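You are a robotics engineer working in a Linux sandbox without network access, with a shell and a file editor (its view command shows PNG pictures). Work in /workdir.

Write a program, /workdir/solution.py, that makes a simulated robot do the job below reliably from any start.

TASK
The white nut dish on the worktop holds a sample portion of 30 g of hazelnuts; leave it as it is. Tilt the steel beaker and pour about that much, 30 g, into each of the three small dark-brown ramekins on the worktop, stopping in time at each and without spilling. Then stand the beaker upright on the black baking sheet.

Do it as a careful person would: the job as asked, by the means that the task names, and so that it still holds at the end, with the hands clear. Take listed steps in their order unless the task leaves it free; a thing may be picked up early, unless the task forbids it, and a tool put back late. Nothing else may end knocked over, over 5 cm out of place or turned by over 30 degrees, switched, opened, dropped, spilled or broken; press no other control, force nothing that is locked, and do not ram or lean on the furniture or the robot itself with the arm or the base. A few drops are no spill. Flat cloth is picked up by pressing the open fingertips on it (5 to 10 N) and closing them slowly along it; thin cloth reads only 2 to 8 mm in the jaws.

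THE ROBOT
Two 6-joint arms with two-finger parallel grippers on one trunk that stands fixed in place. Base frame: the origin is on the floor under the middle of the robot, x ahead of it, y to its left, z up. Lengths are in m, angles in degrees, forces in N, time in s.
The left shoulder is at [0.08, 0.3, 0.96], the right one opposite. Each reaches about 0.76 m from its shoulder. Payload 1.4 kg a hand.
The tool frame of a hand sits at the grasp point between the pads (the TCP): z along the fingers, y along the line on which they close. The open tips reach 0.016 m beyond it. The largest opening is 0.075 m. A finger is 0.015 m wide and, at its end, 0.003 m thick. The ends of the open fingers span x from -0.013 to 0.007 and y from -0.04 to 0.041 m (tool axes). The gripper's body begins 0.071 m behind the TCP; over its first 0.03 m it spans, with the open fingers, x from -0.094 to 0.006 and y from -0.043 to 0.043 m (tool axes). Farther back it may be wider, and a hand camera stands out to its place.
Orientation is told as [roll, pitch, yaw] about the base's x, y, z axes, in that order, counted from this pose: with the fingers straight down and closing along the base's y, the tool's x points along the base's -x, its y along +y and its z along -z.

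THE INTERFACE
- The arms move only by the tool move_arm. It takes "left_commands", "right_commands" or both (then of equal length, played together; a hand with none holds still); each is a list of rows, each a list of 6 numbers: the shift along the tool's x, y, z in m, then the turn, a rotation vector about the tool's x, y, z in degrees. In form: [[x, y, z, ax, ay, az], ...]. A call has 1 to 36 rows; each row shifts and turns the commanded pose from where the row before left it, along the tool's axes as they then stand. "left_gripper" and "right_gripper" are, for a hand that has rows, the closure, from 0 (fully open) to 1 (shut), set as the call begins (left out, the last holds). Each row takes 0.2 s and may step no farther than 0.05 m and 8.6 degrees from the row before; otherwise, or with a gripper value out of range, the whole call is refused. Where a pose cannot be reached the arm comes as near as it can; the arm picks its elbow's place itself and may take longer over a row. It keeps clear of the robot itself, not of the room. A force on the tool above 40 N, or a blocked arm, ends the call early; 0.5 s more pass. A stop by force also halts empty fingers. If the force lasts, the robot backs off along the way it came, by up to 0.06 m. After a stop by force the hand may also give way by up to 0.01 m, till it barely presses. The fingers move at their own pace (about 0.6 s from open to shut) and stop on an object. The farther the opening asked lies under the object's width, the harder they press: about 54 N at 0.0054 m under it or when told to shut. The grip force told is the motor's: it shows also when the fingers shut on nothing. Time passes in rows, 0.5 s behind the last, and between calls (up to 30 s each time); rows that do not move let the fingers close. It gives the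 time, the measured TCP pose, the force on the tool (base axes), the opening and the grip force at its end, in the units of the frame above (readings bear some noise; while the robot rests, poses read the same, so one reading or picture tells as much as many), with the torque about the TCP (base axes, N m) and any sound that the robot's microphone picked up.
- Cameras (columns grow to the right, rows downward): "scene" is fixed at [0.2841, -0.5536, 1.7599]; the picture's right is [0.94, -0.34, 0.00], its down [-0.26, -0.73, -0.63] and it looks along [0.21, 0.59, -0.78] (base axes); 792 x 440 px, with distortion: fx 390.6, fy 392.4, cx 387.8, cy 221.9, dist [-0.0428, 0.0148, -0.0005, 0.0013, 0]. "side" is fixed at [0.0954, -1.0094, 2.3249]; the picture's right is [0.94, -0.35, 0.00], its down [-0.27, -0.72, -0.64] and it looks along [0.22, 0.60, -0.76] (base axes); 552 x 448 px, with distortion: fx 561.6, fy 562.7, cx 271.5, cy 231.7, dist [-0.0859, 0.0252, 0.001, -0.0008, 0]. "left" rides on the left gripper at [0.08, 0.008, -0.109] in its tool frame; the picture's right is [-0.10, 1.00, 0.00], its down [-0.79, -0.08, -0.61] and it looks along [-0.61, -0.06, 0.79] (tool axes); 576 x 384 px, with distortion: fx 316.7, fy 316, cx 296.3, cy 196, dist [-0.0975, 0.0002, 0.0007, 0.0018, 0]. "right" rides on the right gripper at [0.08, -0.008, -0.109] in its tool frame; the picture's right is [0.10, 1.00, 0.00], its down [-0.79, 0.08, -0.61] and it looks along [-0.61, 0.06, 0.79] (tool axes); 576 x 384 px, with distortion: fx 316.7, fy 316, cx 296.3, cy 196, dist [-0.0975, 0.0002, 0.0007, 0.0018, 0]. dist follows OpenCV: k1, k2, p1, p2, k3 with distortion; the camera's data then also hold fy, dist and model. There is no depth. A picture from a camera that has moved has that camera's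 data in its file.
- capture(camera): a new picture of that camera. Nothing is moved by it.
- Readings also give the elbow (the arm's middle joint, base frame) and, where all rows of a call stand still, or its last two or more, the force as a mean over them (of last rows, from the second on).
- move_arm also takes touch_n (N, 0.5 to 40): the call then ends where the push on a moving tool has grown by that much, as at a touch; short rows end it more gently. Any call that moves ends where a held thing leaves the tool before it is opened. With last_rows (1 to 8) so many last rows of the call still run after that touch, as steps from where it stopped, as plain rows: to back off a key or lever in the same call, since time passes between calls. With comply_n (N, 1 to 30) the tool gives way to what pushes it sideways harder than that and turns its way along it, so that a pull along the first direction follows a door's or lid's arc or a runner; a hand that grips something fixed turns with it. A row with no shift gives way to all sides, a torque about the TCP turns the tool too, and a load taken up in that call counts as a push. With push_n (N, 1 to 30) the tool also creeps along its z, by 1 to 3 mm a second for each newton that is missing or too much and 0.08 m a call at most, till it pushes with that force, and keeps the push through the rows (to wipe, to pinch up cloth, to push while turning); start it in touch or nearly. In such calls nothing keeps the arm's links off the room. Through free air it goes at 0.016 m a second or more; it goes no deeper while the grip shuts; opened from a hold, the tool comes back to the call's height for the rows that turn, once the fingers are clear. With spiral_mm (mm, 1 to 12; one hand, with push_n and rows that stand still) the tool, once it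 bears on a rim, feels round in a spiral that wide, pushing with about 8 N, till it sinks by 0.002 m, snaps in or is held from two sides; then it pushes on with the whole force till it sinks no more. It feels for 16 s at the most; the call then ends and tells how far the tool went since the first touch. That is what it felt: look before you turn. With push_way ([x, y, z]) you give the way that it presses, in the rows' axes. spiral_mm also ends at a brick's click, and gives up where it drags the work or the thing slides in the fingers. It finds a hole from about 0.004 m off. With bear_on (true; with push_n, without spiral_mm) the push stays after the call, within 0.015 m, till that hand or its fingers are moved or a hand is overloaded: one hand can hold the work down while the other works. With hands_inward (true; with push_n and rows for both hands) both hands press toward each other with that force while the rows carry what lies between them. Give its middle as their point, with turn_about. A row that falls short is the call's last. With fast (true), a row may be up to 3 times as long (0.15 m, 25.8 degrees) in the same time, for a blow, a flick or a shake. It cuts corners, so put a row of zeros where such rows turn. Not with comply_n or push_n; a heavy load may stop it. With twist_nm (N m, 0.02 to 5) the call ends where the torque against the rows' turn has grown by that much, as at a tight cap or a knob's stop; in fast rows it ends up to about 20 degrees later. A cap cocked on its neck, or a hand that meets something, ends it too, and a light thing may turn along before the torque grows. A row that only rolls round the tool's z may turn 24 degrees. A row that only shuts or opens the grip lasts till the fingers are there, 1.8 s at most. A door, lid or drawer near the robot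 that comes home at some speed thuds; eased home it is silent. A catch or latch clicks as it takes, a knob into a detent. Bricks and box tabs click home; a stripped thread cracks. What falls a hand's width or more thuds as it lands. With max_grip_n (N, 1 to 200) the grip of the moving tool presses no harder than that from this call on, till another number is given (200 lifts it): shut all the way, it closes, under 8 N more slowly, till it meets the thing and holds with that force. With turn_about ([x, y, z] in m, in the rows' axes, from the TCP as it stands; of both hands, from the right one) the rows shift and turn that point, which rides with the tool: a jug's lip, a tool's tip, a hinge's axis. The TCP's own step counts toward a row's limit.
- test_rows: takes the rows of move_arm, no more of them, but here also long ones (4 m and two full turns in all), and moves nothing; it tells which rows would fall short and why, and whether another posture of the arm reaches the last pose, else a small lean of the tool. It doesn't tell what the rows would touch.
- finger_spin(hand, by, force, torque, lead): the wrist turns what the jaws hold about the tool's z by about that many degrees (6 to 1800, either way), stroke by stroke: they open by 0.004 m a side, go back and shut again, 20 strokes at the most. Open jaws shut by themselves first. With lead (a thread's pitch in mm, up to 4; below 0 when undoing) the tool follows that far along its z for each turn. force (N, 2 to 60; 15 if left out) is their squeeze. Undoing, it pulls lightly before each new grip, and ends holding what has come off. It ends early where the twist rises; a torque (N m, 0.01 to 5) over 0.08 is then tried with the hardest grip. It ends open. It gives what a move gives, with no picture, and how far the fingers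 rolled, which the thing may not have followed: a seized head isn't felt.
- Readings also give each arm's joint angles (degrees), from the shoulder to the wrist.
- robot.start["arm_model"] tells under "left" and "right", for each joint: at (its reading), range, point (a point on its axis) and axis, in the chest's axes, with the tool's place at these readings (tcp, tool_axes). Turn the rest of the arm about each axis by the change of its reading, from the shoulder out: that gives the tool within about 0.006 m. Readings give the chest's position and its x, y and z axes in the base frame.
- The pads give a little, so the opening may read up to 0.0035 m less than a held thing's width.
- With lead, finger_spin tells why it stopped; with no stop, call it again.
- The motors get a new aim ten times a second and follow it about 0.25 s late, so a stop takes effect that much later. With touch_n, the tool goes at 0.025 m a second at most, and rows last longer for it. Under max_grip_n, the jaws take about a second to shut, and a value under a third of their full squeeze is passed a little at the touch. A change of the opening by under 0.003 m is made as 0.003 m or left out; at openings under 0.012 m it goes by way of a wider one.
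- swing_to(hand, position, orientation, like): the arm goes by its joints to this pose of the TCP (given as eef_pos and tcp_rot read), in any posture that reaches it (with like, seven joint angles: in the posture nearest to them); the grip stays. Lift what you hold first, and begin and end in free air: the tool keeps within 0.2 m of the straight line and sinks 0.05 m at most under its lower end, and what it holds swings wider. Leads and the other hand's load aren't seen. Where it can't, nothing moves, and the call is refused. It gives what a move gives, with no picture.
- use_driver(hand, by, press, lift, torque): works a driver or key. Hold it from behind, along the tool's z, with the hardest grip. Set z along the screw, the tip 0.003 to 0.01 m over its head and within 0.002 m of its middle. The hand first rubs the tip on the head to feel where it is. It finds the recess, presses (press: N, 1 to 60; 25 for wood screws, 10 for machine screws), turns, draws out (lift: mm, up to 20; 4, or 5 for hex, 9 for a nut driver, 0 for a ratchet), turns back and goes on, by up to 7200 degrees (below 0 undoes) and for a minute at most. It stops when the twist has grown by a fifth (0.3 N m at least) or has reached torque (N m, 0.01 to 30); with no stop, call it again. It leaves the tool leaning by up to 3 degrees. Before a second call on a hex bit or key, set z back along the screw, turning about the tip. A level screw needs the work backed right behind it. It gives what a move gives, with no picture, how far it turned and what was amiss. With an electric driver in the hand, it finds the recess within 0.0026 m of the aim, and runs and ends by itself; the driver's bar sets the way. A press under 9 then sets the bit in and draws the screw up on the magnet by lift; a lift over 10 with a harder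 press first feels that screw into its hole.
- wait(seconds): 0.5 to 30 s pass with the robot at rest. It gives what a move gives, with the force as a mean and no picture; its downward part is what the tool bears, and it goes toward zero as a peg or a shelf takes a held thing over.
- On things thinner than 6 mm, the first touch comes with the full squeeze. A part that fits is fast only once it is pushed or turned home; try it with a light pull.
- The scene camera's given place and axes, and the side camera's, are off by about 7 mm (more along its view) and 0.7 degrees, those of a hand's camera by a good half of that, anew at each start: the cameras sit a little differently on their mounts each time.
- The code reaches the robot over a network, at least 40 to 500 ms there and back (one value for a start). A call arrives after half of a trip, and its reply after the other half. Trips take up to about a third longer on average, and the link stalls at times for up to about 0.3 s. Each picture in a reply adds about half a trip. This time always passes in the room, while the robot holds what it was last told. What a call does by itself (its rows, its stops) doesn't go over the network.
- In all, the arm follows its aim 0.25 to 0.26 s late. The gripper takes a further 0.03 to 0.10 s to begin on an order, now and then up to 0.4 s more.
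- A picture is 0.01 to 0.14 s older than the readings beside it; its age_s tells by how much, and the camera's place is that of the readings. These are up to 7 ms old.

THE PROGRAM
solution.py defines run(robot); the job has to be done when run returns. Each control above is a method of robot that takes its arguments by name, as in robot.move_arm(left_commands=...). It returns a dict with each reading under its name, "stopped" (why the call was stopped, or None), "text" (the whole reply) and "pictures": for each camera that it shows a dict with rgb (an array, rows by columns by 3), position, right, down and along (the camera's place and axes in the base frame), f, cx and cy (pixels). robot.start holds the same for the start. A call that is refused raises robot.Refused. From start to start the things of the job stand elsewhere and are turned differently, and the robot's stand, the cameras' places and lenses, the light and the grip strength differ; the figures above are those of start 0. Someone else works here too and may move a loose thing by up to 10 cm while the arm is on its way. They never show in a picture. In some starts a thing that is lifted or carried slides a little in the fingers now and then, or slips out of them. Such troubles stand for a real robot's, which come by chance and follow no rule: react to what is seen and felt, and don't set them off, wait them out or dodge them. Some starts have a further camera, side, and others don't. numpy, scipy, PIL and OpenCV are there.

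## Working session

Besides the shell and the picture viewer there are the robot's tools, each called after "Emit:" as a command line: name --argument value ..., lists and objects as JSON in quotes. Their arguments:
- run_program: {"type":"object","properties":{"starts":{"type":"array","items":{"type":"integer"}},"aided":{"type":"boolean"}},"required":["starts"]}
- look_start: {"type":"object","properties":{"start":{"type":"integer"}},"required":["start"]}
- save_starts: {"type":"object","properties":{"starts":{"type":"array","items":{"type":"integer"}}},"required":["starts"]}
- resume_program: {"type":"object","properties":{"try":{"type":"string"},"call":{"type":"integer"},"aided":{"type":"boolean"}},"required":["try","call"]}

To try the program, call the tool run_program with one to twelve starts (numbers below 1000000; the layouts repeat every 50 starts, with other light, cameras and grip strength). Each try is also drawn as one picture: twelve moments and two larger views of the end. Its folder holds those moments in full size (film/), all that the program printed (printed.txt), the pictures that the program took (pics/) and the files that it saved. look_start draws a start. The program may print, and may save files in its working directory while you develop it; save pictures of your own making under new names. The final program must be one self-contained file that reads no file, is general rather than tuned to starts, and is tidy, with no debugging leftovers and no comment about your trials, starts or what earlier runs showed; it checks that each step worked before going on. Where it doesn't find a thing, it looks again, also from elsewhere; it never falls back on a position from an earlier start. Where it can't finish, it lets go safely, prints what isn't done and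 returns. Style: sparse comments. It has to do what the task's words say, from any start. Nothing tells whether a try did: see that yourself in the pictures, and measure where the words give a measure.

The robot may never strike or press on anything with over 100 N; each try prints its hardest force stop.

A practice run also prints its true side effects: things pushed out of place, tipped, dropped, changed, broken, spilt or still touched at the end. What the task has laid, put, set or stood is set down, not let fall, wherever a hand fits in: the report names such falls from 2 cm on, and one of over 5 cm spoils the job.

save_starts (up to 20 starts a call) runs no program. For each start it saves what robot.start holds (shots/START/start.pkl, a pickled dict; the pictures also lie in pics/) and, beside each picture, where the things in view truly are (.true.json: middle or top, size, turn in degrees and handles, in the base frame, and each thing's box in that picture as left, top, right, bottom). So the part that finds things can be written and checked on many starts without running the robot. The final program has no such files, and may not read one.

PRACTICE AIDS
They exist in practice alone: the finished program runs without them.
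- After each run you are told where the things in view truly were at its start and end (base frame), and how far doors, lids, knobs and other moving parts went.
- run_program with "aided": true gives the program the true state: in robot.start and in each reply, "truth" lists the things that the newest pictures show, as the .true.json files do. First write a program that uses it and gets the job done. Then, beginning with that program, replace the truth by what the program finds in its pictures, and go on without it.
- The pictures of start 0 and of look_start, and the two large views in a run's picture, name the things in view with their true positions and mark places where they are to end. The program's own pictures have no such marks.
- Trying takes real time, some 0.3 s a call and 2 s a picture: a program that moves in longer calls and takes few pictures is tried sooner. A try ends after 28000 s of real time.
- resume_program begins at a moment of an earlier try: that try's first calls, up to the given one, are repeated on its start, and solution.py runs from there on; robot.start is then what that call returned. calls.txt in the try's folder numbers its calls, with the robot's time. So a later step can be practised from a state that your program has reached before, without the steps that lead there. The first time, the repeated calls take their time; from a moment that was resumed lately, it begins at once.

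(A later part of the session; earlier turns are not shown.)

```bash
cd /workdir; cat src/a_kin.py src/b_arm.py src/c_pic.py src/d_disc.py
```

```text
"""Pours a 30 g portion of hazelnuts into each of three ramekins and stands the beaker on the sheet."""
import base64
import itertools

import cv2
import numpy as np
from scipy.optimize import least_squares, linear_sum_assignment
from scipy.spatial.transform import Rotation

TOP = 0.92
BEAKER_HEIGHT, BEAKER_FOOT, BEAKER_MOUTH = 0.125, 0.028, 0.036
RAMEKIN_HEIGHT, RAMEKIN_RADIUS = 0.041, 0.044
SHEET_SIZE, SHEET_HEIGHT = (0.24, 0.18), 0.018
WORK_AREA, NEAREST = np.array([0.62, 0.0, TOP]), 0.33
PORTION = 30.0
ENOUGH = PORTION - 3

SIDE = {'left': 1.0, 'right': -1.0}
UP = np.array([0.0, 0.0, 1.0])
FINGERS_DOWN = np.diag([-1.0, 1.0, -1.0])
LIMITS = np.array([[-140, 140], [-85, 115], [16, 170], [-84, 84], [-84, 84], [-116.5, 116.5]])
UPPER_ARM, FOREARM, WRIST_TO_TCP = 0.264, np.array([0.245, 0.0, 0.06]), np.array([0.044, 0.0, 0.1663])
LEAST_BEND = 20.0
STIFFNESS = np.array([80.0, 80, 80, 10, 10, 10])
FRICTION = np.array([0.3, 0.7, 0.45, 0.5, 0.4, 0.3])
PARKED, READY = np.array([0.0, -40, 129, 58, 0, 0]), np.array([0.0, -25, 100, 45, 0, 0])


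class Trouble(Exception):
    """A step has failed, and may work after a new look."""


class Hopeless(Exception):
    """The job cannot be finished."""


# Kinematics. A posture q holds the six joint angles in degrees; a pose is (position, axes).

def turn(axis, degrees):
    angle = np.radians(degrees)
    i, j = (axis + 1) % 3, (axis + 2) % 3
    m = np.zeros(np.shape(angle) + (3, 3))
    m[..., axis, axis] = 1
    m[..., i, i] = m[..., j, j] = np.cos(angle)
    m[..., j, i], m[..., i, j] = np.sin(angle), -np.sin(angle)
    return m


def unit(v):
    return np.asarray(v, float) / np.linalg.norm(v, axis=-1, keepdims=True)


def distance(a, b):
    return np.linalg.norm(np.asarray(a)[..., :2] - np.asarray(b)[..., :2], axis=-1)


def at_height(xy, z):
    return np.array([xy[0], xy[1], z])


def beaker_radius(depth):
    return BEAKER_MOUTH - (BEAKER_MOUTH - BEAKER_FOOT) * depth / BEAKER_HEIGHT


def arm_base(hand):
    return np.array([0.06, 0.3 * SIDE[hand], 0.96])


def bearing(hand, place):
    away = np.asarray(place)[:2] - arm_base(hand)[:2]
    return np.degrees(np.arctan2(away[1], away[0]))


def forward(hand, q):
    """The tool's pose and points along the forearm and wrist."""
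    q = np.asarray(q, float)
    axes = turn(2, q[..., 0]) @ turn(1, q[..., 1])
    elbow = arm_base(hand) + turn(2, q[..., 0]) @ [0.02, 0, 0] + axes @ [0, 0, UPPER_ARM]
    axes = axes @ turn(1, q[..., 2] - 90)
    links = [elbow + axes @ (FOREARM * [share, 1, 1]) for share in (0.5, 0.75, 1)]
    axes = axes @ turn(1, q[..., 3] - 90)
    wrist = links[-1] + axes @ [0, 0, -0.074]
    links.append(wrist + axes @ [0.05, 0, 0])
    axes = axes @ turn(0, q[..., 4]) @ turn(2, q[..., 5]) @ FINGERS_DOWN
    return wrist + axes @ WRIST_TO_TCP, axes, np.stack(links, -2)


def inverse(hand, position, axes):
    """The posture for a pose, or the nearest one that leaves the elbow bent: a stretched arm misreads forces."""
    wrist = position - axes @ WRIST_TO_TCP - arm_base(hand)
    q1 = np.degrees(np.arctan2(wrist[1], wrist[0]))
    m = turn(2, -q1) @ axes
    pitch = np.degrees(np.arctan2(-m[0, 2], -m[2, 2]))
    m = turn(1, -pitch) @ m
    q5, q6 = np.degrees([np.arcsin(np.clip(m[1, 2], -1, 1)), np.arctan2(-m[0, 1], -m[0, 0])])
    out = np.hypot(wrist[0], wrist[1]) - 0.02 + 0.074 * np.sin(np.radians(pitch))
    up = wrist[2] + 0.074 * np.cos(np.radians(pitch))
    fore = np.linalg.norm(FOREARM)
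    cosine = (out ** 2 + up ** 2 - UPPER_ARM ** 2 - fore ** 2) / (2 * UPPER_ARM * fore)
    bend = np.arccos(np.clip(cosine, -1, np.cos(np.radians(LEAST_BEND))))
    q2 = np.degrees(np.arctan2(out, up) - np.arctan2(fore * np.sin(bend), UPPER_ARM + fore * np.cos(bend)))
    q3 = np.degrees(bend + np.arctan2(FOREARM[2], FOREARM[0]))
    return np.array([q1, q2, q3, (pitch - q2 - q3) % 360 - 180, q5, q6])


def joint_room(postures):
    """Degrees left to the nearest limit; negative for a pose out of reach."""
    q = np.atleast_2d(postures)
    return min((q - LIMITS[:, 0] - [0, 0, 19, 0, 0, 0]).min(), (LIMITS[:, 1] - q).min())


def shortfall(hand, position, axes):
    """How far a pose lies beyond the arm's reach; 1 where a joint's limit is in the way."""
    q = inverse(hand, position, axes)
    if np.any((q < LIMITS[:, 0]) | (q > LIMITS[:, 1])):
        return 1.0
    return round(float(np.linalg.norm(forward(hand, q)[0] - position)), 4)


def hand_axes(heading, pitch, roll=0.0):
    return turn(2, heading) @ turn(1, pitch - 90) @ turn(2, roll) @ FINGERS_DOWN


def camera_mount(hand):
    """The hand camera's place in the tool frame, and its right, down and along axes as rows."""
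    s = SIDE[hand]
    u, _, v = np.linalg.svd([[-0.10 * s, 1, 0], [-0.79, -0.08 * s, -0.61], [-0.61, -0.06 * s, 0.79]])
    return np.array([0.08, 0.008 * s, -0.109]), u @ v


def droop(hand, q, load):
    """How far each joint gives under a load (kg) at the tool."""
    height = forward(hand, np.vstack([q, q + 0.01 * np.eye(6)]))[0][:, 2]
    return np.degrees(-9.81 * load * (height[1:] - height[0]) / np.radians(0.01) / STIFFNESS)


class Arm:
    """Moves one arm through postures, allowing for its droop and friction."""

    def __init__(self, robot, hand):
        self.robot, self.hand = robot, hand
        self.load, self.adrift = 0.0, False
        self.take(robot.start)
        self.restart()

    def take(self, reply):
        s, angles = SIDE[self.hand], reply[self.hand + '_joint angles']
        self.measured = np.array([-s * angles[0], angles[1], angles[3], angles[4], s * (angles[5] - 90), s * angles[6]])
        self.opening = reply[self.hand + '_opening']

    def restart(self):
        self.q, self.lead, self.trim = self.measured.copy(), np.zeros(6), np.zeros(6)
        self.command = forward(self.hand, self.q - droop(self.hand, self.q, self.load))[:2]

    def anchor(self):
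        """Makes the robot's commanded pose the one kept here again."""
        position, axes = self.command
        angles = Rotation.from_matrix(axes @ FINGERS_DOWN).as_euler('xyz', degrees=True)
        self.take(self.robot.swing_to(hand=self.hand, position=position.tolist(), orientation=angles.tolist()))
        self.adrift = False

    @property
    def pose(self):
        return forward(self.hand, self.measured)[:2]

    def rows(self, postures, fast):
        rows = []
        for q in postures:
            self.lead = np.clip(self.lead + 3 * (q - self.q), -FRICTION, FRICTION)
            self.q = np.array(q, float)
            aim = q - droop(self.hand, q, self.load) + self.lead + self.trim
            position, axes, _ = forward(self.hand, np.clip(aim, LIMITS[:, 0] - 1, LIMITS[:, 1] + 1))
            shift = self.command[1].T @ (position - self.command[0])
            spin = Rotation.from_matrix(self.command[1].T @ axes).as_rotvec(degrees=True)
            parts = int(max(np.linalg.norm(shift) / 0.0499, np.linalg.norm(spin) / 8.59) / (3 if fast else 1)) + 1
            for k in range(parts):
                done = Rotation.from_rotvec(spin * k / parts, degrees=True).as_matrix()
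                rows.append([float(v) for v in np.r_[done.T @ shift, spin] / parts])
            self.command = position, axes
        return rows

    def follow(self, postures, closure=None, fast=False, **options):
        rows = self.rows(postures, fast)
        for first in range(0, len(rows), 36):
            order = {self.hand + '_commands': rows[first:first + 36], 'fast': fast, **options}
            if closure is not None:
                order[self.hand + '_gripper'] = closure
            reply = self.robot.move_arm(**order)
            self.take(reply)
            if reply['stopped']:
                self.restart()
                self.adrift = True
                raise Trouble(f'the {self.hand} arm was stopped: {reply["stopped"]}')
            self.adrift |= 'out of reach' in reply['text']

    def steps(self, start, end, stride=0.042, angle=7.5):
        """Postures along the straight way in joint space, one for each row."""
        for count in itertools.count(1):
            path = np.linspace(start, end, count + 1)
            positions, axes, _ = forward(self.hand, path)
            spins = Rotation.from_matrix(np.swapaxes(axes[:-1], 1, 2) @ axes[1:]).magnitude()
            if np.linalg.norm(np.diff(positions, axis=0), axis=1).max() < stride and np.degrees(spins.max()) < angle:
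                return list(path[1:])

    def way(self, *postures, **pace):
        stops = [self.q, *postures]
        return [q for start, end in zip(stops, stops[1:]) for q in self.steps(start, end, **pace)]

    def go(self, *postures, closure=None, **pace):
        self.follow(self.way(*postures, **pace), closure)

    def miss(self):
        return forward(self.hand, self.q)[0] - self.pose[0]

    def settle(self, within=0.002, tries=3):
        for _ in range(tries):
            if np.linalg.norm(self.miss()) < within:
                return
            error = self.q - self.measured
            stuck = np.abs(error) > 0.12
            self.trim += np.where(stuck, np.where(error * self.lead > 0, 0.9, 0.3) * error, 0)
            self.lead = np.where(stuck, FRICTION * np.sign(error), self.lead)
            self.follow([self.q])

    def weigh(self, trust=1.0):
        """Corrects the load from how far the wrist hangs below its posture."""
        per_kg = droop(self.hand, self.q, 1.0)
        self.load = float(np.clip(self.load + trust * (self.measured - self.q)[3] / per_kg[3], 0.05, 0.5))

    def picture(self):
        return Picture(self.robot.capture(camera=self.hand)['pictures'][self.hand])


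# Seeing.

class Picture:
    def __init__(self, data):
        self.rgb = np.asarray(data['rgb'], np.float32)
        self.eye = np.array(data['position'], float)
        self.axes = np.array([data['right'], data['down'], data['along']], float)
        self.focal = np.array([data['f'], data.get('fy', data['f'])])
        self.middle = np.array([data['cx'], data['cy']])
        self.dist = data.get('dist', [0] * 5)

    def project(self, points):
        seen = (np.asarray(points) - self.eye) @ self.axes.T
        depth = np.maximum(seen[..., 2], 1e-3)
        x, y = seen[..., 0] / depth, seen[..., 1] / depth
        k1, k2, p1, p2, k3 = self.dist
        r2 = x * x + y * y
        gain = 1 + r2 * (k1 + r2 * (k2 + r2 * k3))
        bent = np.stack([x * gain + 2 * p1 * x * y + p2 * (r2 + 2 * x * x),
                         y * gain + p1 * (r2 + 2 * y * y) + 2 * p2 * x * y], -1)
        return np.where(r2[..., None] < 2.2, bent * self.focal + self.middle, -1e3)

    def sample(self, points, image=None):
        """Colours at a 2-D array of points; NaN outside the picture."""
        pixels = self.project(points).astype(np.float32)
        return cv2.remap(self.rgb if image is None else image, pixels, None, cv2.INTER_LINEAR,
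                         borderValue=(np.nan,) * 3)


def grid(xs, ys, z):
    x, y = np.meshgrid(xs, ys, indexing='ij')
    return np.stack([x, y, np.full_like(x, z)], -1)


def worktop_colour(picture, place, span=0.15):
    offsets = np.linspace(-span, span, 60)
    colours = picture.sample(grid(place[0] + offsets, place[1] + offsets, TOP)).reshape(-1, 3)
    colours = colours[np.isfinite(colours[:, 0])]
    if len(colours) < 50:
        return np.median(picture.rgb, (0, 1))
    return np.median(colours[colours[:, 1] > 0.5 * np.percentile(colours[:, 1], 80)], 0)


def tones(picture, place):
    """An image of three layers: dark-or-brown (0 to 1), and darkness and redness against the worktop."""
    ratio = np.log((picture.rgb / worktop_colour(picture, place) + 0.05) / 1.05).astype(np.float32)
    dark, red = -ratio.mean(-1), cv2.GaussianBlur(ratio[..., 0] - ratio[..., 1:].mean(-1), (0, 0), 0.7)
    return np.dstack([np.tanh(np.maximum(dark - 0.15, 0) + np.maximum(red, 0) / 0.4), dark, red])


def disc_scores(layer, radius):
    """For each cell, how fully the layer falls off at this radius (in cells) around it."""
    pad = int(radius) + 6
    padded = np.pad(layer, pad, constant_values=np.nan)

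    def ring(distance, angle):
        i, j = pad + int(round(distance * np.cos(angle))), pad + int(round(distance * np.sin(angle)))
        return padded[i:i + layer.shape[0], j:j + layer.shape[1]]

    return np.mean([np.nan_to_num(ring(radius - 1.7, a) - np.minimum(ring(radius + 1, a), ring(radius + 2, a)))
                    for a in np.arange(36) * np.pi / 18], 0)


class Rim:
    """A level rim as one picture shows it: an ellipse in the plane where it was sought."""
    ANGLES = np.arange(72) * np.pi / 36
    WAYS = np.stack([np.cos(ANGLES), np.sin(ANGLES), 0 * ANGLES], 1)
    TERMS = np.stack([ANGLES * 0 + 1, np.cos(ANGLES), np.sin(ANGLES), np.cos(2 * ANGLES), np.sin(2 * ANGLES)], 1)

    def __init__(self, picture, layers, middle, size, radius):
        self.picture, self.middle = picture, np.array(middle, float)
        self.shape = np.array([size, 0, 0, 0, 0])
        for spread in (0.07, 0.015):
            self.fit(layers, spread * size)
        ray = self.middle - picture.eye
        heading = 2 * np.arctan2(ray[1], ray[0])
        across = self.shape[0] - self.shape[3] * np.cos(heading) - self.shape[4] * np.sin(heading)
        self.place = picture.eye + ray * radius / across

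    def fit(self, layers, spread):
        radii = self.shape[0] * np.arange(0.6, 1.4, 0.005)
        seen = self.picture.sample(self.middle + radii[:, None] * self.WAYS[:, None], layers)
        fall = np.nan_to_num(np.roll(seen, 4, 1) - np.roll(seen, -4, 1))
        edge = np.clip(fall[..., 0] / 0.4, 0, 1) + 0.5 * np.clip(fall[..., 1] / 0.6 - 0.2, 0, 1)
        edge[:, :4] = edge[:, -4:] = 0

        def cells(shapes):
            return np.clip(np.rint((shapes @ self.TERMS.T - radii[0]) / (radii[1] - radii[0])), 6, 153).astype(int)

        dice, rows = np.random.default_rng(0), np.arange(72)
        for narrowing in (1, 0.5, 0.25):
            shapes = self.shape + dice.normal(size=(6000, 5)) * spread * narrowing * [1, 1, 1, 0.5, 0.5]
            soft = cv2.GaussianBlur(edge, (0, 1), 1 + 3 * narrowing)
            self.shape = shapes[soft[rows, cells(shapes)].sum(1).argmax()]
        window = cells(self.shape)[:, None] + np.arange(-6, 7)
        weights = edge[rows[:, None], window] ** 2 + 1e-6
        found, clear = (weights * radii[window]).sum(1) / weights.sum(1), np.minimum(weights.max(1), 1)
        self.shape = least_squares(lambda s: np.r_[(self.TERMS @ s - found) * clear, 0.3 * s[3:]], self.shape,
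                                   loss='cauchy', f_scale=0.0005, x_scale=0.001).x
        self.quality = np.mean((clear > 0.25) & (np.abs(self.TERMS @ self.shape - found) < 0.0012))
        self.middle[:2] += self.shape[1:3]
        self.shape[1:3] = 0


def find_rim(picture, place, radius, plausible=lambda rim: True, span=0.13):
    """The dark round opening near a place, for a camera whose own place is only roughly known."""
    layers = tones(picture, place)
    offsets = np.arange(-span, span, 0.002)
    cells = grid(place[0] + offsets, place[1] + offsets, place[2])
    layer = picture.sample(cells, layers)[..., 0]
    sizes = radius * np.arange(0.82, 1.27, 0.05)
    scores = np.array([disc_scores(layer, size / 0.002) for size in sizes]) - 2 * distance(cells, place)
    for _ in range(4):
        k, i, j = np.unravel_index(scores.argmax(), scores.shape)
        rim = Rim(picture, layers, cells[i, j], sizes[k], radius)
        if rim.quality > 0.55 and abs(rim.place[2] - place[2]) < 0.06 and plausible(rim):
            return rim
        scores[:, distance(cells, cells[i, j]) < 0.02] = -1
    return None
```

```bash
cd /workdir; cat src/e_plan.py src/d_far.py src/d_side.py
```

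```text
# Planning.

STANDOFF = 0.069
DEEP_STRETCH, FIRM_STRETCH, RIM_STRETCH, MOST_STRETCH = -0.3, 0.35, 0.7, 1.5
DEEP_GRIP = 0.053
ENOUGH_ROOM, AMPLE_ROOM = 0.006, 0.015
LIP_ABOVE_RIM, LIP_BEFORE_MIDDLE, LIP_BEYOND_MIDDLE, STROKE = 0.029, 0.029, 0.002, 0.022
LOOKING_TILT, ABOVE_RAMEKIN = 69.0, 0.24
BESIDE_HAND, UNDER_LIP = (0.6, -0.22), (0.63, -0.02)  # where a hand camera is to see a thing, in focal lengths


class Grip:
    """Where the beaker's mouth and axis lie in the tool frame.

    With more stretch the hand is higher, from 0 on also flatter, and reaches farther."""

    def __init__(self, stretch):
        self.stretch, self.pitch = stretch, 20 - 22 * max(stretch, 0)
        self.first_depth = np.interp(stretch, (DEEP_STRETCH, 0, FIRM_STRETCH, RIM_STRETCH), (DEEP_GRIP, 0.041, 0.031, 0.013))
        self.opening, self.misfits = 2 * BEAKER_MOUTH, 0
        axes = hand_axes(0, self.pitch)
        self.axis = axes.T @ UP
        ahead = np.interp(stretch, (DEEP_STRETCH, -0.1, 0.5, 1), (-0.001, 0.004, 0.005, 0.01))
        self.mouth = axes.T @ [ahead, 0, self.first_depth]

    @property
    def depth(self):
        return self.mouth @ self.axis

    @property
    def ahead(self):
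        """How far the beaker's axis lies from the grasp point toward the fingertips."""
        return self.mouth @ np.cross([0, 1, 0], self.axis)

    @property
    def swing(self):
        return np.degrees(np.arcsin(-self.axis[2])) - self.pitch

    @property
    def lost_tilt(self):
        """How much less the beaker tilts in a pour for having swung."""
        return 0.25 * self.swing

    @property
    def overhang(self):
        """How far the lip stands out over the slanted edge of the lower finger, which would catch nuts."""
        x, _, z = self.mouth + 0.015 * np.cross([0, 1, 0], -self.axis)
        return 0.63 * z - x - 0.018

    def upright(self, mouth, heading):
        """The tool's pose with the beaker upright, as far as the camera stays clear of the worktop."""
        least_swing = (self.depth - min(self.first_depth + 0.0095, DEEP_GRIP)) / 0.0019
        axes = hand_axes(heading, min(self.pitch + max(self.swing, least_swing), 34))
        return mouth - BEAKER_HEIGHT * UP - axes @ (self.mouth - BEAKER_HEIGHT * self.axis), axes

    def axes_for(self, hand, heading, pitch, tilt):
        g, p = np.radians([self.pitch, pitch])
        roll = np.arccos((np.cos(np.radians(tilt)) - np.sin(g) * np.sin(p)) / (np.cos(g) * np.cos(p)))
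        return hand_axes(heading, pitch, -SIDE[hand] * np.degrees(roll))


def standing_posture(hand, grip, mouth, heading, up=0.0, back=0.0):
    position, axes = grip.upright(mouth, heading)
    return inverse(hand, position - back * axes[:, 2] + (up + back * max(axes[2, 2], 0)) * UP, axes)


def looking_postures(hand, grip, target, pitches, away, spot=BESIDE_HAND):
    """Postures within reach that roll the hand so that its camera looks down past the fingers; and the last one tried."""
    eye, camera = camera_mount(hand)
    sight = eye + away * unit(np.array([-SIDE[hand] * spot[0], spot[1], 1]) @ camera)
    heading, postures = bearing(hand, target), []
    for pitch in pitches:
        axes = grip.axes_for(hand, heading, pitch, LOOKING_TILT) if grip else hand_axes(heading, pitch, -SIDE[hand] * 90)
        postures.append(inverse(hand, target - axes @ sight, axes))
    return [q for q in postures if joint_room(q) > 0], postures[-1]


def looking_posture(hand, grip, target, away, spot=BESIDE_HAND):
    reached, flattest = looking_postures(hand, grip, target, range(28, 2, -2), away, spot)
    return reached[0] if reached else flattest


def ramekin_viewpoint(hand, grip, rim):
    """A look into the ramekin with the beaker's lip above it, where a late nut would still fall in."""
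    return looking_posture(hand, grip, rim, ABOVE_RAMEKIN, UNDER_LIP)


def beaker_viewpoint(hand, mouth):
    """The steepest look at the beaker that is within reach; a flatter one is taken from farther off."""
    for pitch, away in ((16, 0.22), (12, 0.26), (8, 0.32), (4, 0.36)):
        reached, posture = looking_postures(hand, None, mouth, [pitch], away)
        if reached:
            break
    return posture


def pouring_posture(hand, grip, rim, stance, tilt, ahead=0.0):
    slant, pitch = stance
    axes = grip.axes_for(hand, bearing(hand, rim) + SIDE[hand] * slant, pitch, tilt)
    axis = axes @ grip.axis
    way = unit(axis * [1, 1, 0])
    lip = rim + LIP_ABOVE_RIM * UP + (ahead - LIP_BEFORE_MIDDLE) * way + LIP_BEYOND_MIDDLE * SIDE[hand] * np.cross(UP, way)
    return inverse(hand, lip + BEAKER_MOUTH * unit(UP - axis[2] * axis) - axes @ grip.mouth, axes)


def clear_of(hand, grip, posture, rims):
    """This posture, raised where the foot of the tilted beaker would come down on a ramekin."""
    position, axes, _ = forward(hand, posture)
    foot = position + axes @ (grip.mouth - BEAKER_HEIGHT * grip.axis)
    beside = distance(foot, rims).min() - RAMEKIN_RADIUS - BEAKER_FOOT
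    lacking = min(rims[:, 2].max() + BEAKER_FOOT + 0.014 - foot[2], 1.5 * (0.032 - beside))
    return inverse(hand, position + lacking * UP, axes) if lacking > 0 else posture


def pouring_stance(hand, grip, rim, tilt):
    """The hand's slant and pitch, as steep as the joints allow around this tilt; and the room left to them."""
    def room(stance):
        return joint_room([pouring_posture(hand, grip, rim, stance, tilt + more, ahead)
                           for more, ahead in ((-20, 0), (8, 0), (8, STROKE))])

    best = max(itertools.product(range(-5, 51, 5), range(2, 24, 3)),
               key=lambda stance: min(room(stance), 3) - 0.02 * abs(stance[0] - 15) + 0.2 * stance[1])
    return best, room(best)


def can_fill(hand, rim):
    grip = Grip(DEEP_STRETCH)
    seen, _ = looking_postures(hand, grip, rim, [18], ABOVE_RAMEKIN, UNDER_LIP)
    return bool(seen) and pouring_stance(hand, grip, rim, 96)[1] > 0


def approach(hand, grip, mouth, ramekins, sheet=None):
    """The heading on which the camera, which hangs low behind the fingers, has most room; and that room.

    The room is negative where the camera would touch something or the hand would fall short."""
    def room(heading):
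        position, axes = grip.upright(mouth, heading)
        way = position - np.outer([0, 0.04, 0.08], axes[:, 2])
        low = way + axes @ [0.084, 0, -0.117] - (0.018 + mouth[2] - BEAKER_HEIGHT) * UP
        beside = distance(low[:, None], ramekins).min(1) - RAMEKIN_RADIUS
        rooms = [np.maximum(0.6 * (beside - 0.02), low[:, 2] - RAMEKIN_HEIGHT)]
        if sheet:
            rooms.append(np.maximum(0.6 * (sheet.gap(low) - 0.02), low[:, 2] - SHEET_HEIGHT))
        short = max(shortfall(hand, point, axes) for point in (way[0] + 0.01 * UP, way[-1]))
        return 2 * min(np.min(rooms), 0) - short if short else min(np.min(rooms), 0.025)

    straight = bearing(hand, mouth)
    best = max(straight + np.arange(-40, 41, 8), key=lambda heading: room(heading) - 1e-4 * abs(heading - straight))
    return best, room(best)


def choose_grip(hand, mouth, ramekins, sheet, least=DEEP_STRETCH):
    """The deepest grip that reaches the beaker, its heading and its room."""
    options = []
    for stretch in np.arange(least, MOST_STRETCH, 0.05):
        options.append((Grip(stretch), *approach(hand, Grip(stretch), mouth, ramekins, sheet)))
        if options[-1][2] > ENOUGH_ROOM:
            break
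    return max(options, key=lambda option: option[2] - 0.002 * option[0].stretch)


def reaching_grip(hand, mouth, heading, stretch, most=MOST_STRETCH):
    """The grip of this stretch, or of as much more as it takes to reach the beaker."""
    while stretch < most and 0 < shortfall(hand, *Grip(stretch).upright(mouth, heading)) < 1:
        stretch += 0.05
    return Grip(min(stretch, most))


def free_room(spots, ramekins, sheet):
    """The room around the foot of a beaker that stands at these places."""
    beside = distance(spots[:, None], ramekins).min(1) - RAMEKIN_RADIUS - 0.004
    return np.minimum(beside, sheet.gap(spots)) - BEAKER_FOOT


def nearer_spot(mouth, heading, ramekins, sheet):
    """A place nearer to the hand that the beaker can be drawn to just above the worktop."""
    def way(aside):
        return mouth - np.outer([0.03, 0.05, 0.075], turn(2, heading + aside)[:, 0])

    return way(max(range(-45, 46, 15), key=lambda a: min(free_room(way(a), ramekins, sheet).min(), 0.03) - 1e-4 * abs(a)))[-1]


def relay_spot(giver, grip, taker, height, ramekins, sheet):
    """A free place between the ramekins and the sheet where one hand can stand the beaker and one can take it."""
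    nearest = min(ramekins[:, 0].min(), sheet.middle[0])
    spots = grid(np.arange(nearest, 0.72, 0.015), np.arange(-0.3, 0.2, 0.015), height).reshape(-1, 3)
    own = free_room(spots, ramekins, sheet)
    reach = np.maximum(distance(spots, arm_base(giver)), distance(spots, arm_base(taker)))
    between = (spots[:, 1] < ramekins[:, 1].min() + 0.02) & (spots[:, 1] > sheet.middle[1] - 0.1)
    worth = np.where(between & (own > 0.015), 0.5 * np.minimum(own, 0.05) - 0.25 * np.maximum(reach - 0.66, 0), -1)
    best, most = None, -0.015
    for k in np.argsort(-worth):
        if worth[k] <= most:
            break
        heading, room = approach(giver, grip, spots[k], ramekins, sheet)
        room = min(worth[k], room, approach(taker, Grip(DEEP_STRETCH), spots[k], ramekins, sheet)[1])
        if room > most:
            best, most = (spots[k], heading), room
    return best


def sheet_spot(hand, grip, sheet, height, ramekins):
    """The place nearest the sheet's middle at which the hand can stand the beaker, and its heading."""
    inward = unit(arm_base(hand)[:2] - sheet.middle)
    for nearer in np.arange(0, 0.07, 0.01):
        spot = at_height(sheet.middle + nearer * inward, height)
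        heading, room = approach(hand, grip, spot, ramekins, sheet)
        if room > 0 and sheet.gap(spot) < -0.05:
            return spot, heading
    return None


class Sheet:
    def __init__(self, middle, yaw):
        self.middle, self.yaw = np.array(middle[:2], float), yaw

    def gap(self, points):
        """How far points lie outside the sheet's outline; negative inside."""
        over = np.abs((np.asarray(points)[..., :2] - self.middle) @ turn(2, self.yaw)[:2, :2]) - np.array(SHEET_SIZE) / 2
        return np.linalg.norm(np.maximum(over, 0), axis=-1) + np.minimum(over.max(-1), 0)


def find_sheet(picture, place, span):
    """The black rectangle that fits best within a span of the place: its score (up to 1), and the sheet."""
    _, dark, red = np.moveaxis(tones(picture, place), -1, 0)
    black = np.clip((dark - 0.6) / 0.6, 0, 1) * np.clip(2 - np.abs(red) / 0.2, 0, 1)
    offsets = np.arange(-span - 0.18, span + 0.18, 0.005)
    cells = grid(place[0] + offsets, place[1] + offsets, place[2] + SHEET_HEIGHT / 2)
    layer = np.nan_to_num(picture.sample(cells, black) - 0.5)
    away = np.linalg.norm(cells[..., :2] - place[:2], axis=-1)
    around, yaws, scores = grid(*[np.arange(-36, 37) * 0.005] * 2, 0), np.arange(0, 180, 5), []
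    for yaw in yaws:
        gap = Sheet((0, 0), yaw).gap(around)
        inside, outside = gap < -0.003, (gap > 0.003) & (gap < 0.03)
        scores.append(cv2.filter2D(layer, -1, inside / inside.sum() - outside / outside.sum()))
    scores = np.where((away < span) & (cells[..., 0] > NEAREST), scores, -1)
    k, i, j = np.unravel_index((scores - 0.04 * away / span).argmax(), scores.shape)
    return scores[k, i, j], Sheet(cells[i, j], yaws[k])


def body_score(picture, mouth):
    """From -1 to 1: whether a smooth body with two straight sides stands under this mouth."""
    ray = unit(mouth - picture.eye)
    depths, shares = np.linspace(0.025, 0.115, 31)[:, None, None], np.linspace(-1.5, 1.5, 46)[:, None]
    across = unit(np.cross(ray, UP)) * shares * beaker_radius(depths)
    shade = np.log(picture.sample(mouth - depths * UP + across).mean(-1) + 12)
    shade = shade[np.isfinite(shade).all(1)]
    if len(shade) < 16:
        return 0.5
    sides = np.abs(np.median(shade[:, 2:] - shade[:, :-2], 0))
    bands = np.abs((shade[14:, 15:31] - shade[12:-2, 15:31]).mean(1)).max()
    return np.tanh(np.sqrt(sides[3:11].max() * sides[-11:-3].max()) / 0.08) - np.tanh(bands / 0.25)


def round_things(picture):
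    """Lists of (score, place) for what may be a ramekin and for what may be the beaker's mouth."""
    layers = tones(picture, WORK_AREA)
    xs, ys = WORK_AREA[0] + np.arange(-0.3, 0.33, 0.003), WORK_AREA[1] + np.arange(-0.55, 0.5, 0.003)
    found = []
    for height, radii, darkness, redness in ((RAMEKIN_HEIGHT, (0.041, 0.044, 0.047), (1.3, 2.3), (0.27, 0.65)),
                                             (BEAKER_HEIGHT, (0.031, 0.034), (1.5, 3.0), (0.0, 0.8))):
        cells = grid(xs, ys, TOP + height)
        seen = picture.sample(cells, layers)
        _, dark, red = np.moveaxis(cv2.blur(np.nan_to_num(seen), (13, 13)), -1, 0)
        scores = np.max([disc_scores(seen[..., 0], radius / 0.003) for radius in radii], 0)
        scores -= 0.3 * np.abs(dark - np.clip(dark, *darkness)) + 1.2 * np.abs(red - np.clip(red, *redness))
        found.append([])
        for _ in range(6):
            best = np.unravel_index(scores.argmax(), scores.shape)
            found[-1].append((scores[best], cells[best]))
            scores[np.linalg.norm(cells - cells[best], axis=-1) < 0.07] = -1
    return found[0], [(score + 0.3 * (body_score(picture, place) - 0.5), place) for score, place in found[1]]


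def merge(candidates, least, most):
    """The best-supported places among (score, place, weight) from several cameras."""
    left, found = sorted(candidates, key=lambda c: -c[0]), []
    while left:
        near = [c for c in left if distance(c[1], left[0][1]) < 0.065]
        left = [c for c in left if distance(c[1], near[0][1]) >= 0.065]
        score = near[0][0] + sum(max(c[0] - 0.35, 0) for c in near[1:])
        if score > least:
            found.append((score, np.average([c[1][:2] for c in near], 0, [c[2] * max(c[0], 0.1) ** 4 for c in near])))
    return [place for _, place in sorted(found, key=lambda f: -f[0])[:most]]


def survey(pictures):
    """Where these pictures show the ramekins, the beaker and the sheet; None for what they do not show."""
    bowls, mouths, sheets = [], [], []
    for picture in pictures:
        weight = np.linalg.norm(picture.eye - WORK_AREA) ** -2
        ramekins, beakers = round_things(picture)
        score, mouth = max(beakers, key=lambda c: c[0])
        if score > 0.78:
            way = unit(mouth - picture.eye)
            ramekins = [c for c in ramekins if np.linalg.norm(np.cross(c[1] - mouth, way)) > 0.025]
        bowls += [(*c, weight) for c in ramekins]
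        mouths += [(*c, weight) for c in beakers]
        sheets.append(find_sheet(picture, WORK_AREA, 0.55))
    ramekins = merge(bowls, 0.48, 5)
    beakers = [b for b in merge(mouths, 0.66, 3) if all(distance(b, r) > 0.06 for r in ramekins[:3])]
    score, sheet = max(sheets, key=lambda s: s[0])
    return ramekins, beakers[0] if beakers else None, sheet if score > 0.54 else None


def outline(eye, mouth, axis):
    """Points on the beaker's two sides and on the near parts of its lip and foot, for any number of poses."""
    mouth, axis = mouth[..., None, :], axis[..., None, :]
    depths, bends = np.linspace(0.004, 0.11, 36)[:, None], np.linspace(-1.1, 1.1, 27)[:, None]
    ray = eye - mouth - ((eye - mouth) * axis).sum(-1, keepdims=True) * axis
    toward, across, radii = unit(ray), np.cross(axis, unit(ray)), beaker_radius(depths)
    sine = np.minimum(radii / np.linalg.norm(ray, axis=-1, keepdims=True), 1)
    line, half = mouth - depths * axis + radii * sine * toward, radii * np.sqrt(1 - sine ** 2) * across
    arc = np.cos(bends) * toward + np.sin(bends) * across
    return line - half, line + half, mouth + BEAKER_MOUTH * arc, mouth - BEAKER_HEIGHT * axis + BEAKER_FOOT * arc


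def fit_beaker(picture, mouth, axis, spread, gripper):
    """The mouth and axis that best explain the beaker's outline, and a score up to 1.

    The spread is how far they may be from those given: three shifts (toward the camera, across, along the axis)
    and two leans (toward, across)."""
    slope = cv2.Sobel(np.log(picture.rgb + 12), cv2.CV_32F, 1, 0)
    fine, coarse = (np.abs(cv2.GaussianBlur(slope, (0, 0), width, sigmaY=1.5)).mean(-1) for width in (0.9, 2.5))
    sides = np.tanh(np.maximum(fine - coarse, 0) / 0.08)  # the edges of highlights are soft
    rise = cv2.Sobel(cv2.blur(np.log(picture.rgb.mean(-1) + 20), (5, 1)), cv2.CV_32F, 0, 1)
    ends = np.tanh(np.abs(cv2.GaussianBlur(rise, (0, 0), 1) - cv2.GaussianBlur(rise, (0, 0), 4)) / 0.2)
    ends[cv2.dilate(gripper.astype(np.uint8), np.ones((7, 15), np.uint8)) > 0] = 0.3
    across = unit(np.cross(axis, picture.eye - mouth))
    frame = np.array([np.cross(across, axis), across, axis])

    def poses(guesses):
        axes = unit(axis + guesses[..., 3:] @ frame[:2])
        return mouth + guesses[..., :3] @ frame + 0.04 * (axes - axis), axes

    dice, best = np.random.default_rng(0), np.zeros((1, 5))
    for narrowing, blur in ((1, 2.5), (0.4, 1.5), (0.2, 1), (0.1, 0.6), (0.04, 0.6)):
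        guesses = (best + dice.normal(size=(6000 // len(best), len(best), 5)) * spread * narrowing).reshape(-1, 5)
        parts = np.stack([np.nan_to_num(picture.sample(points, cv2.GaussianBlur(edges, (0, 0), blur)), nan=0.3).mean(1)
                          for points, edges in zip(outline(picture.eye, *poses(guesses)), (sides, sides, ends, ends))], 1)
        order = np.argsort(0.02 * ((guesses / spread) ** 2).sum(1) - parts @ [1, 1, 0.8, 0.6])
        best = guesses[order[:40]]
    mouth, axis = poses(best[0])
    left, right = outline(picture.eye, mouth, axis)[:2]
    bands = picture.sample(np.linspace(left, right, 9)[2:-2, 3:], ends)
    contrast = np.nan_to_num(np.tanh(picture.sample(np.array([left, right]), fine) / 0.22), nan=0.3).mean()
    return mouth, axis, (2 * contrast + parts[order[0], 2]) / 3 - np.nan_to_num(bands - 0.15).mean()


def gripper_mask(pictures):
    """The pixels that are dark in all these pictures of a hand camera."""
    return np.max([p.rgb.mean(-1) / np.percentile(p.rgb, 70) for p in pictures], 0) < 0.42


def fingertip_offset(picture, gripper, position, axes):
    """How far along the tool's y the picture shows the open fingertips from where they should be."""
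    shifts, ups = np.arange(-0.012, 0.012, 0.00025), np.arange(-0.02, 0.02, 0.0005)
    tips = []
    for side in (-1, 1):
        x, y = np.meshgrid(ups, side * 0.039 + shifts, indexing='ij')
        dark = picture.sample(position + np.stack([x, y, 0 * x + 0.016], -1) @ axes.T, gripper.astype(np.float32)) > 0.5
        rows = np.flatnonzero(dark.any(1))
        if len(rows) < 10 or rows[-1] == len(ups) - 1:
            return 0.0
        tips.append(shifts[np.nonzero(dark[rows[-1] - 5:rows[-1] + 1])[1]].mean())
    return np.mean(tips) if abs(tips[0] - tips[1]) < 0.011 else 0.0
```

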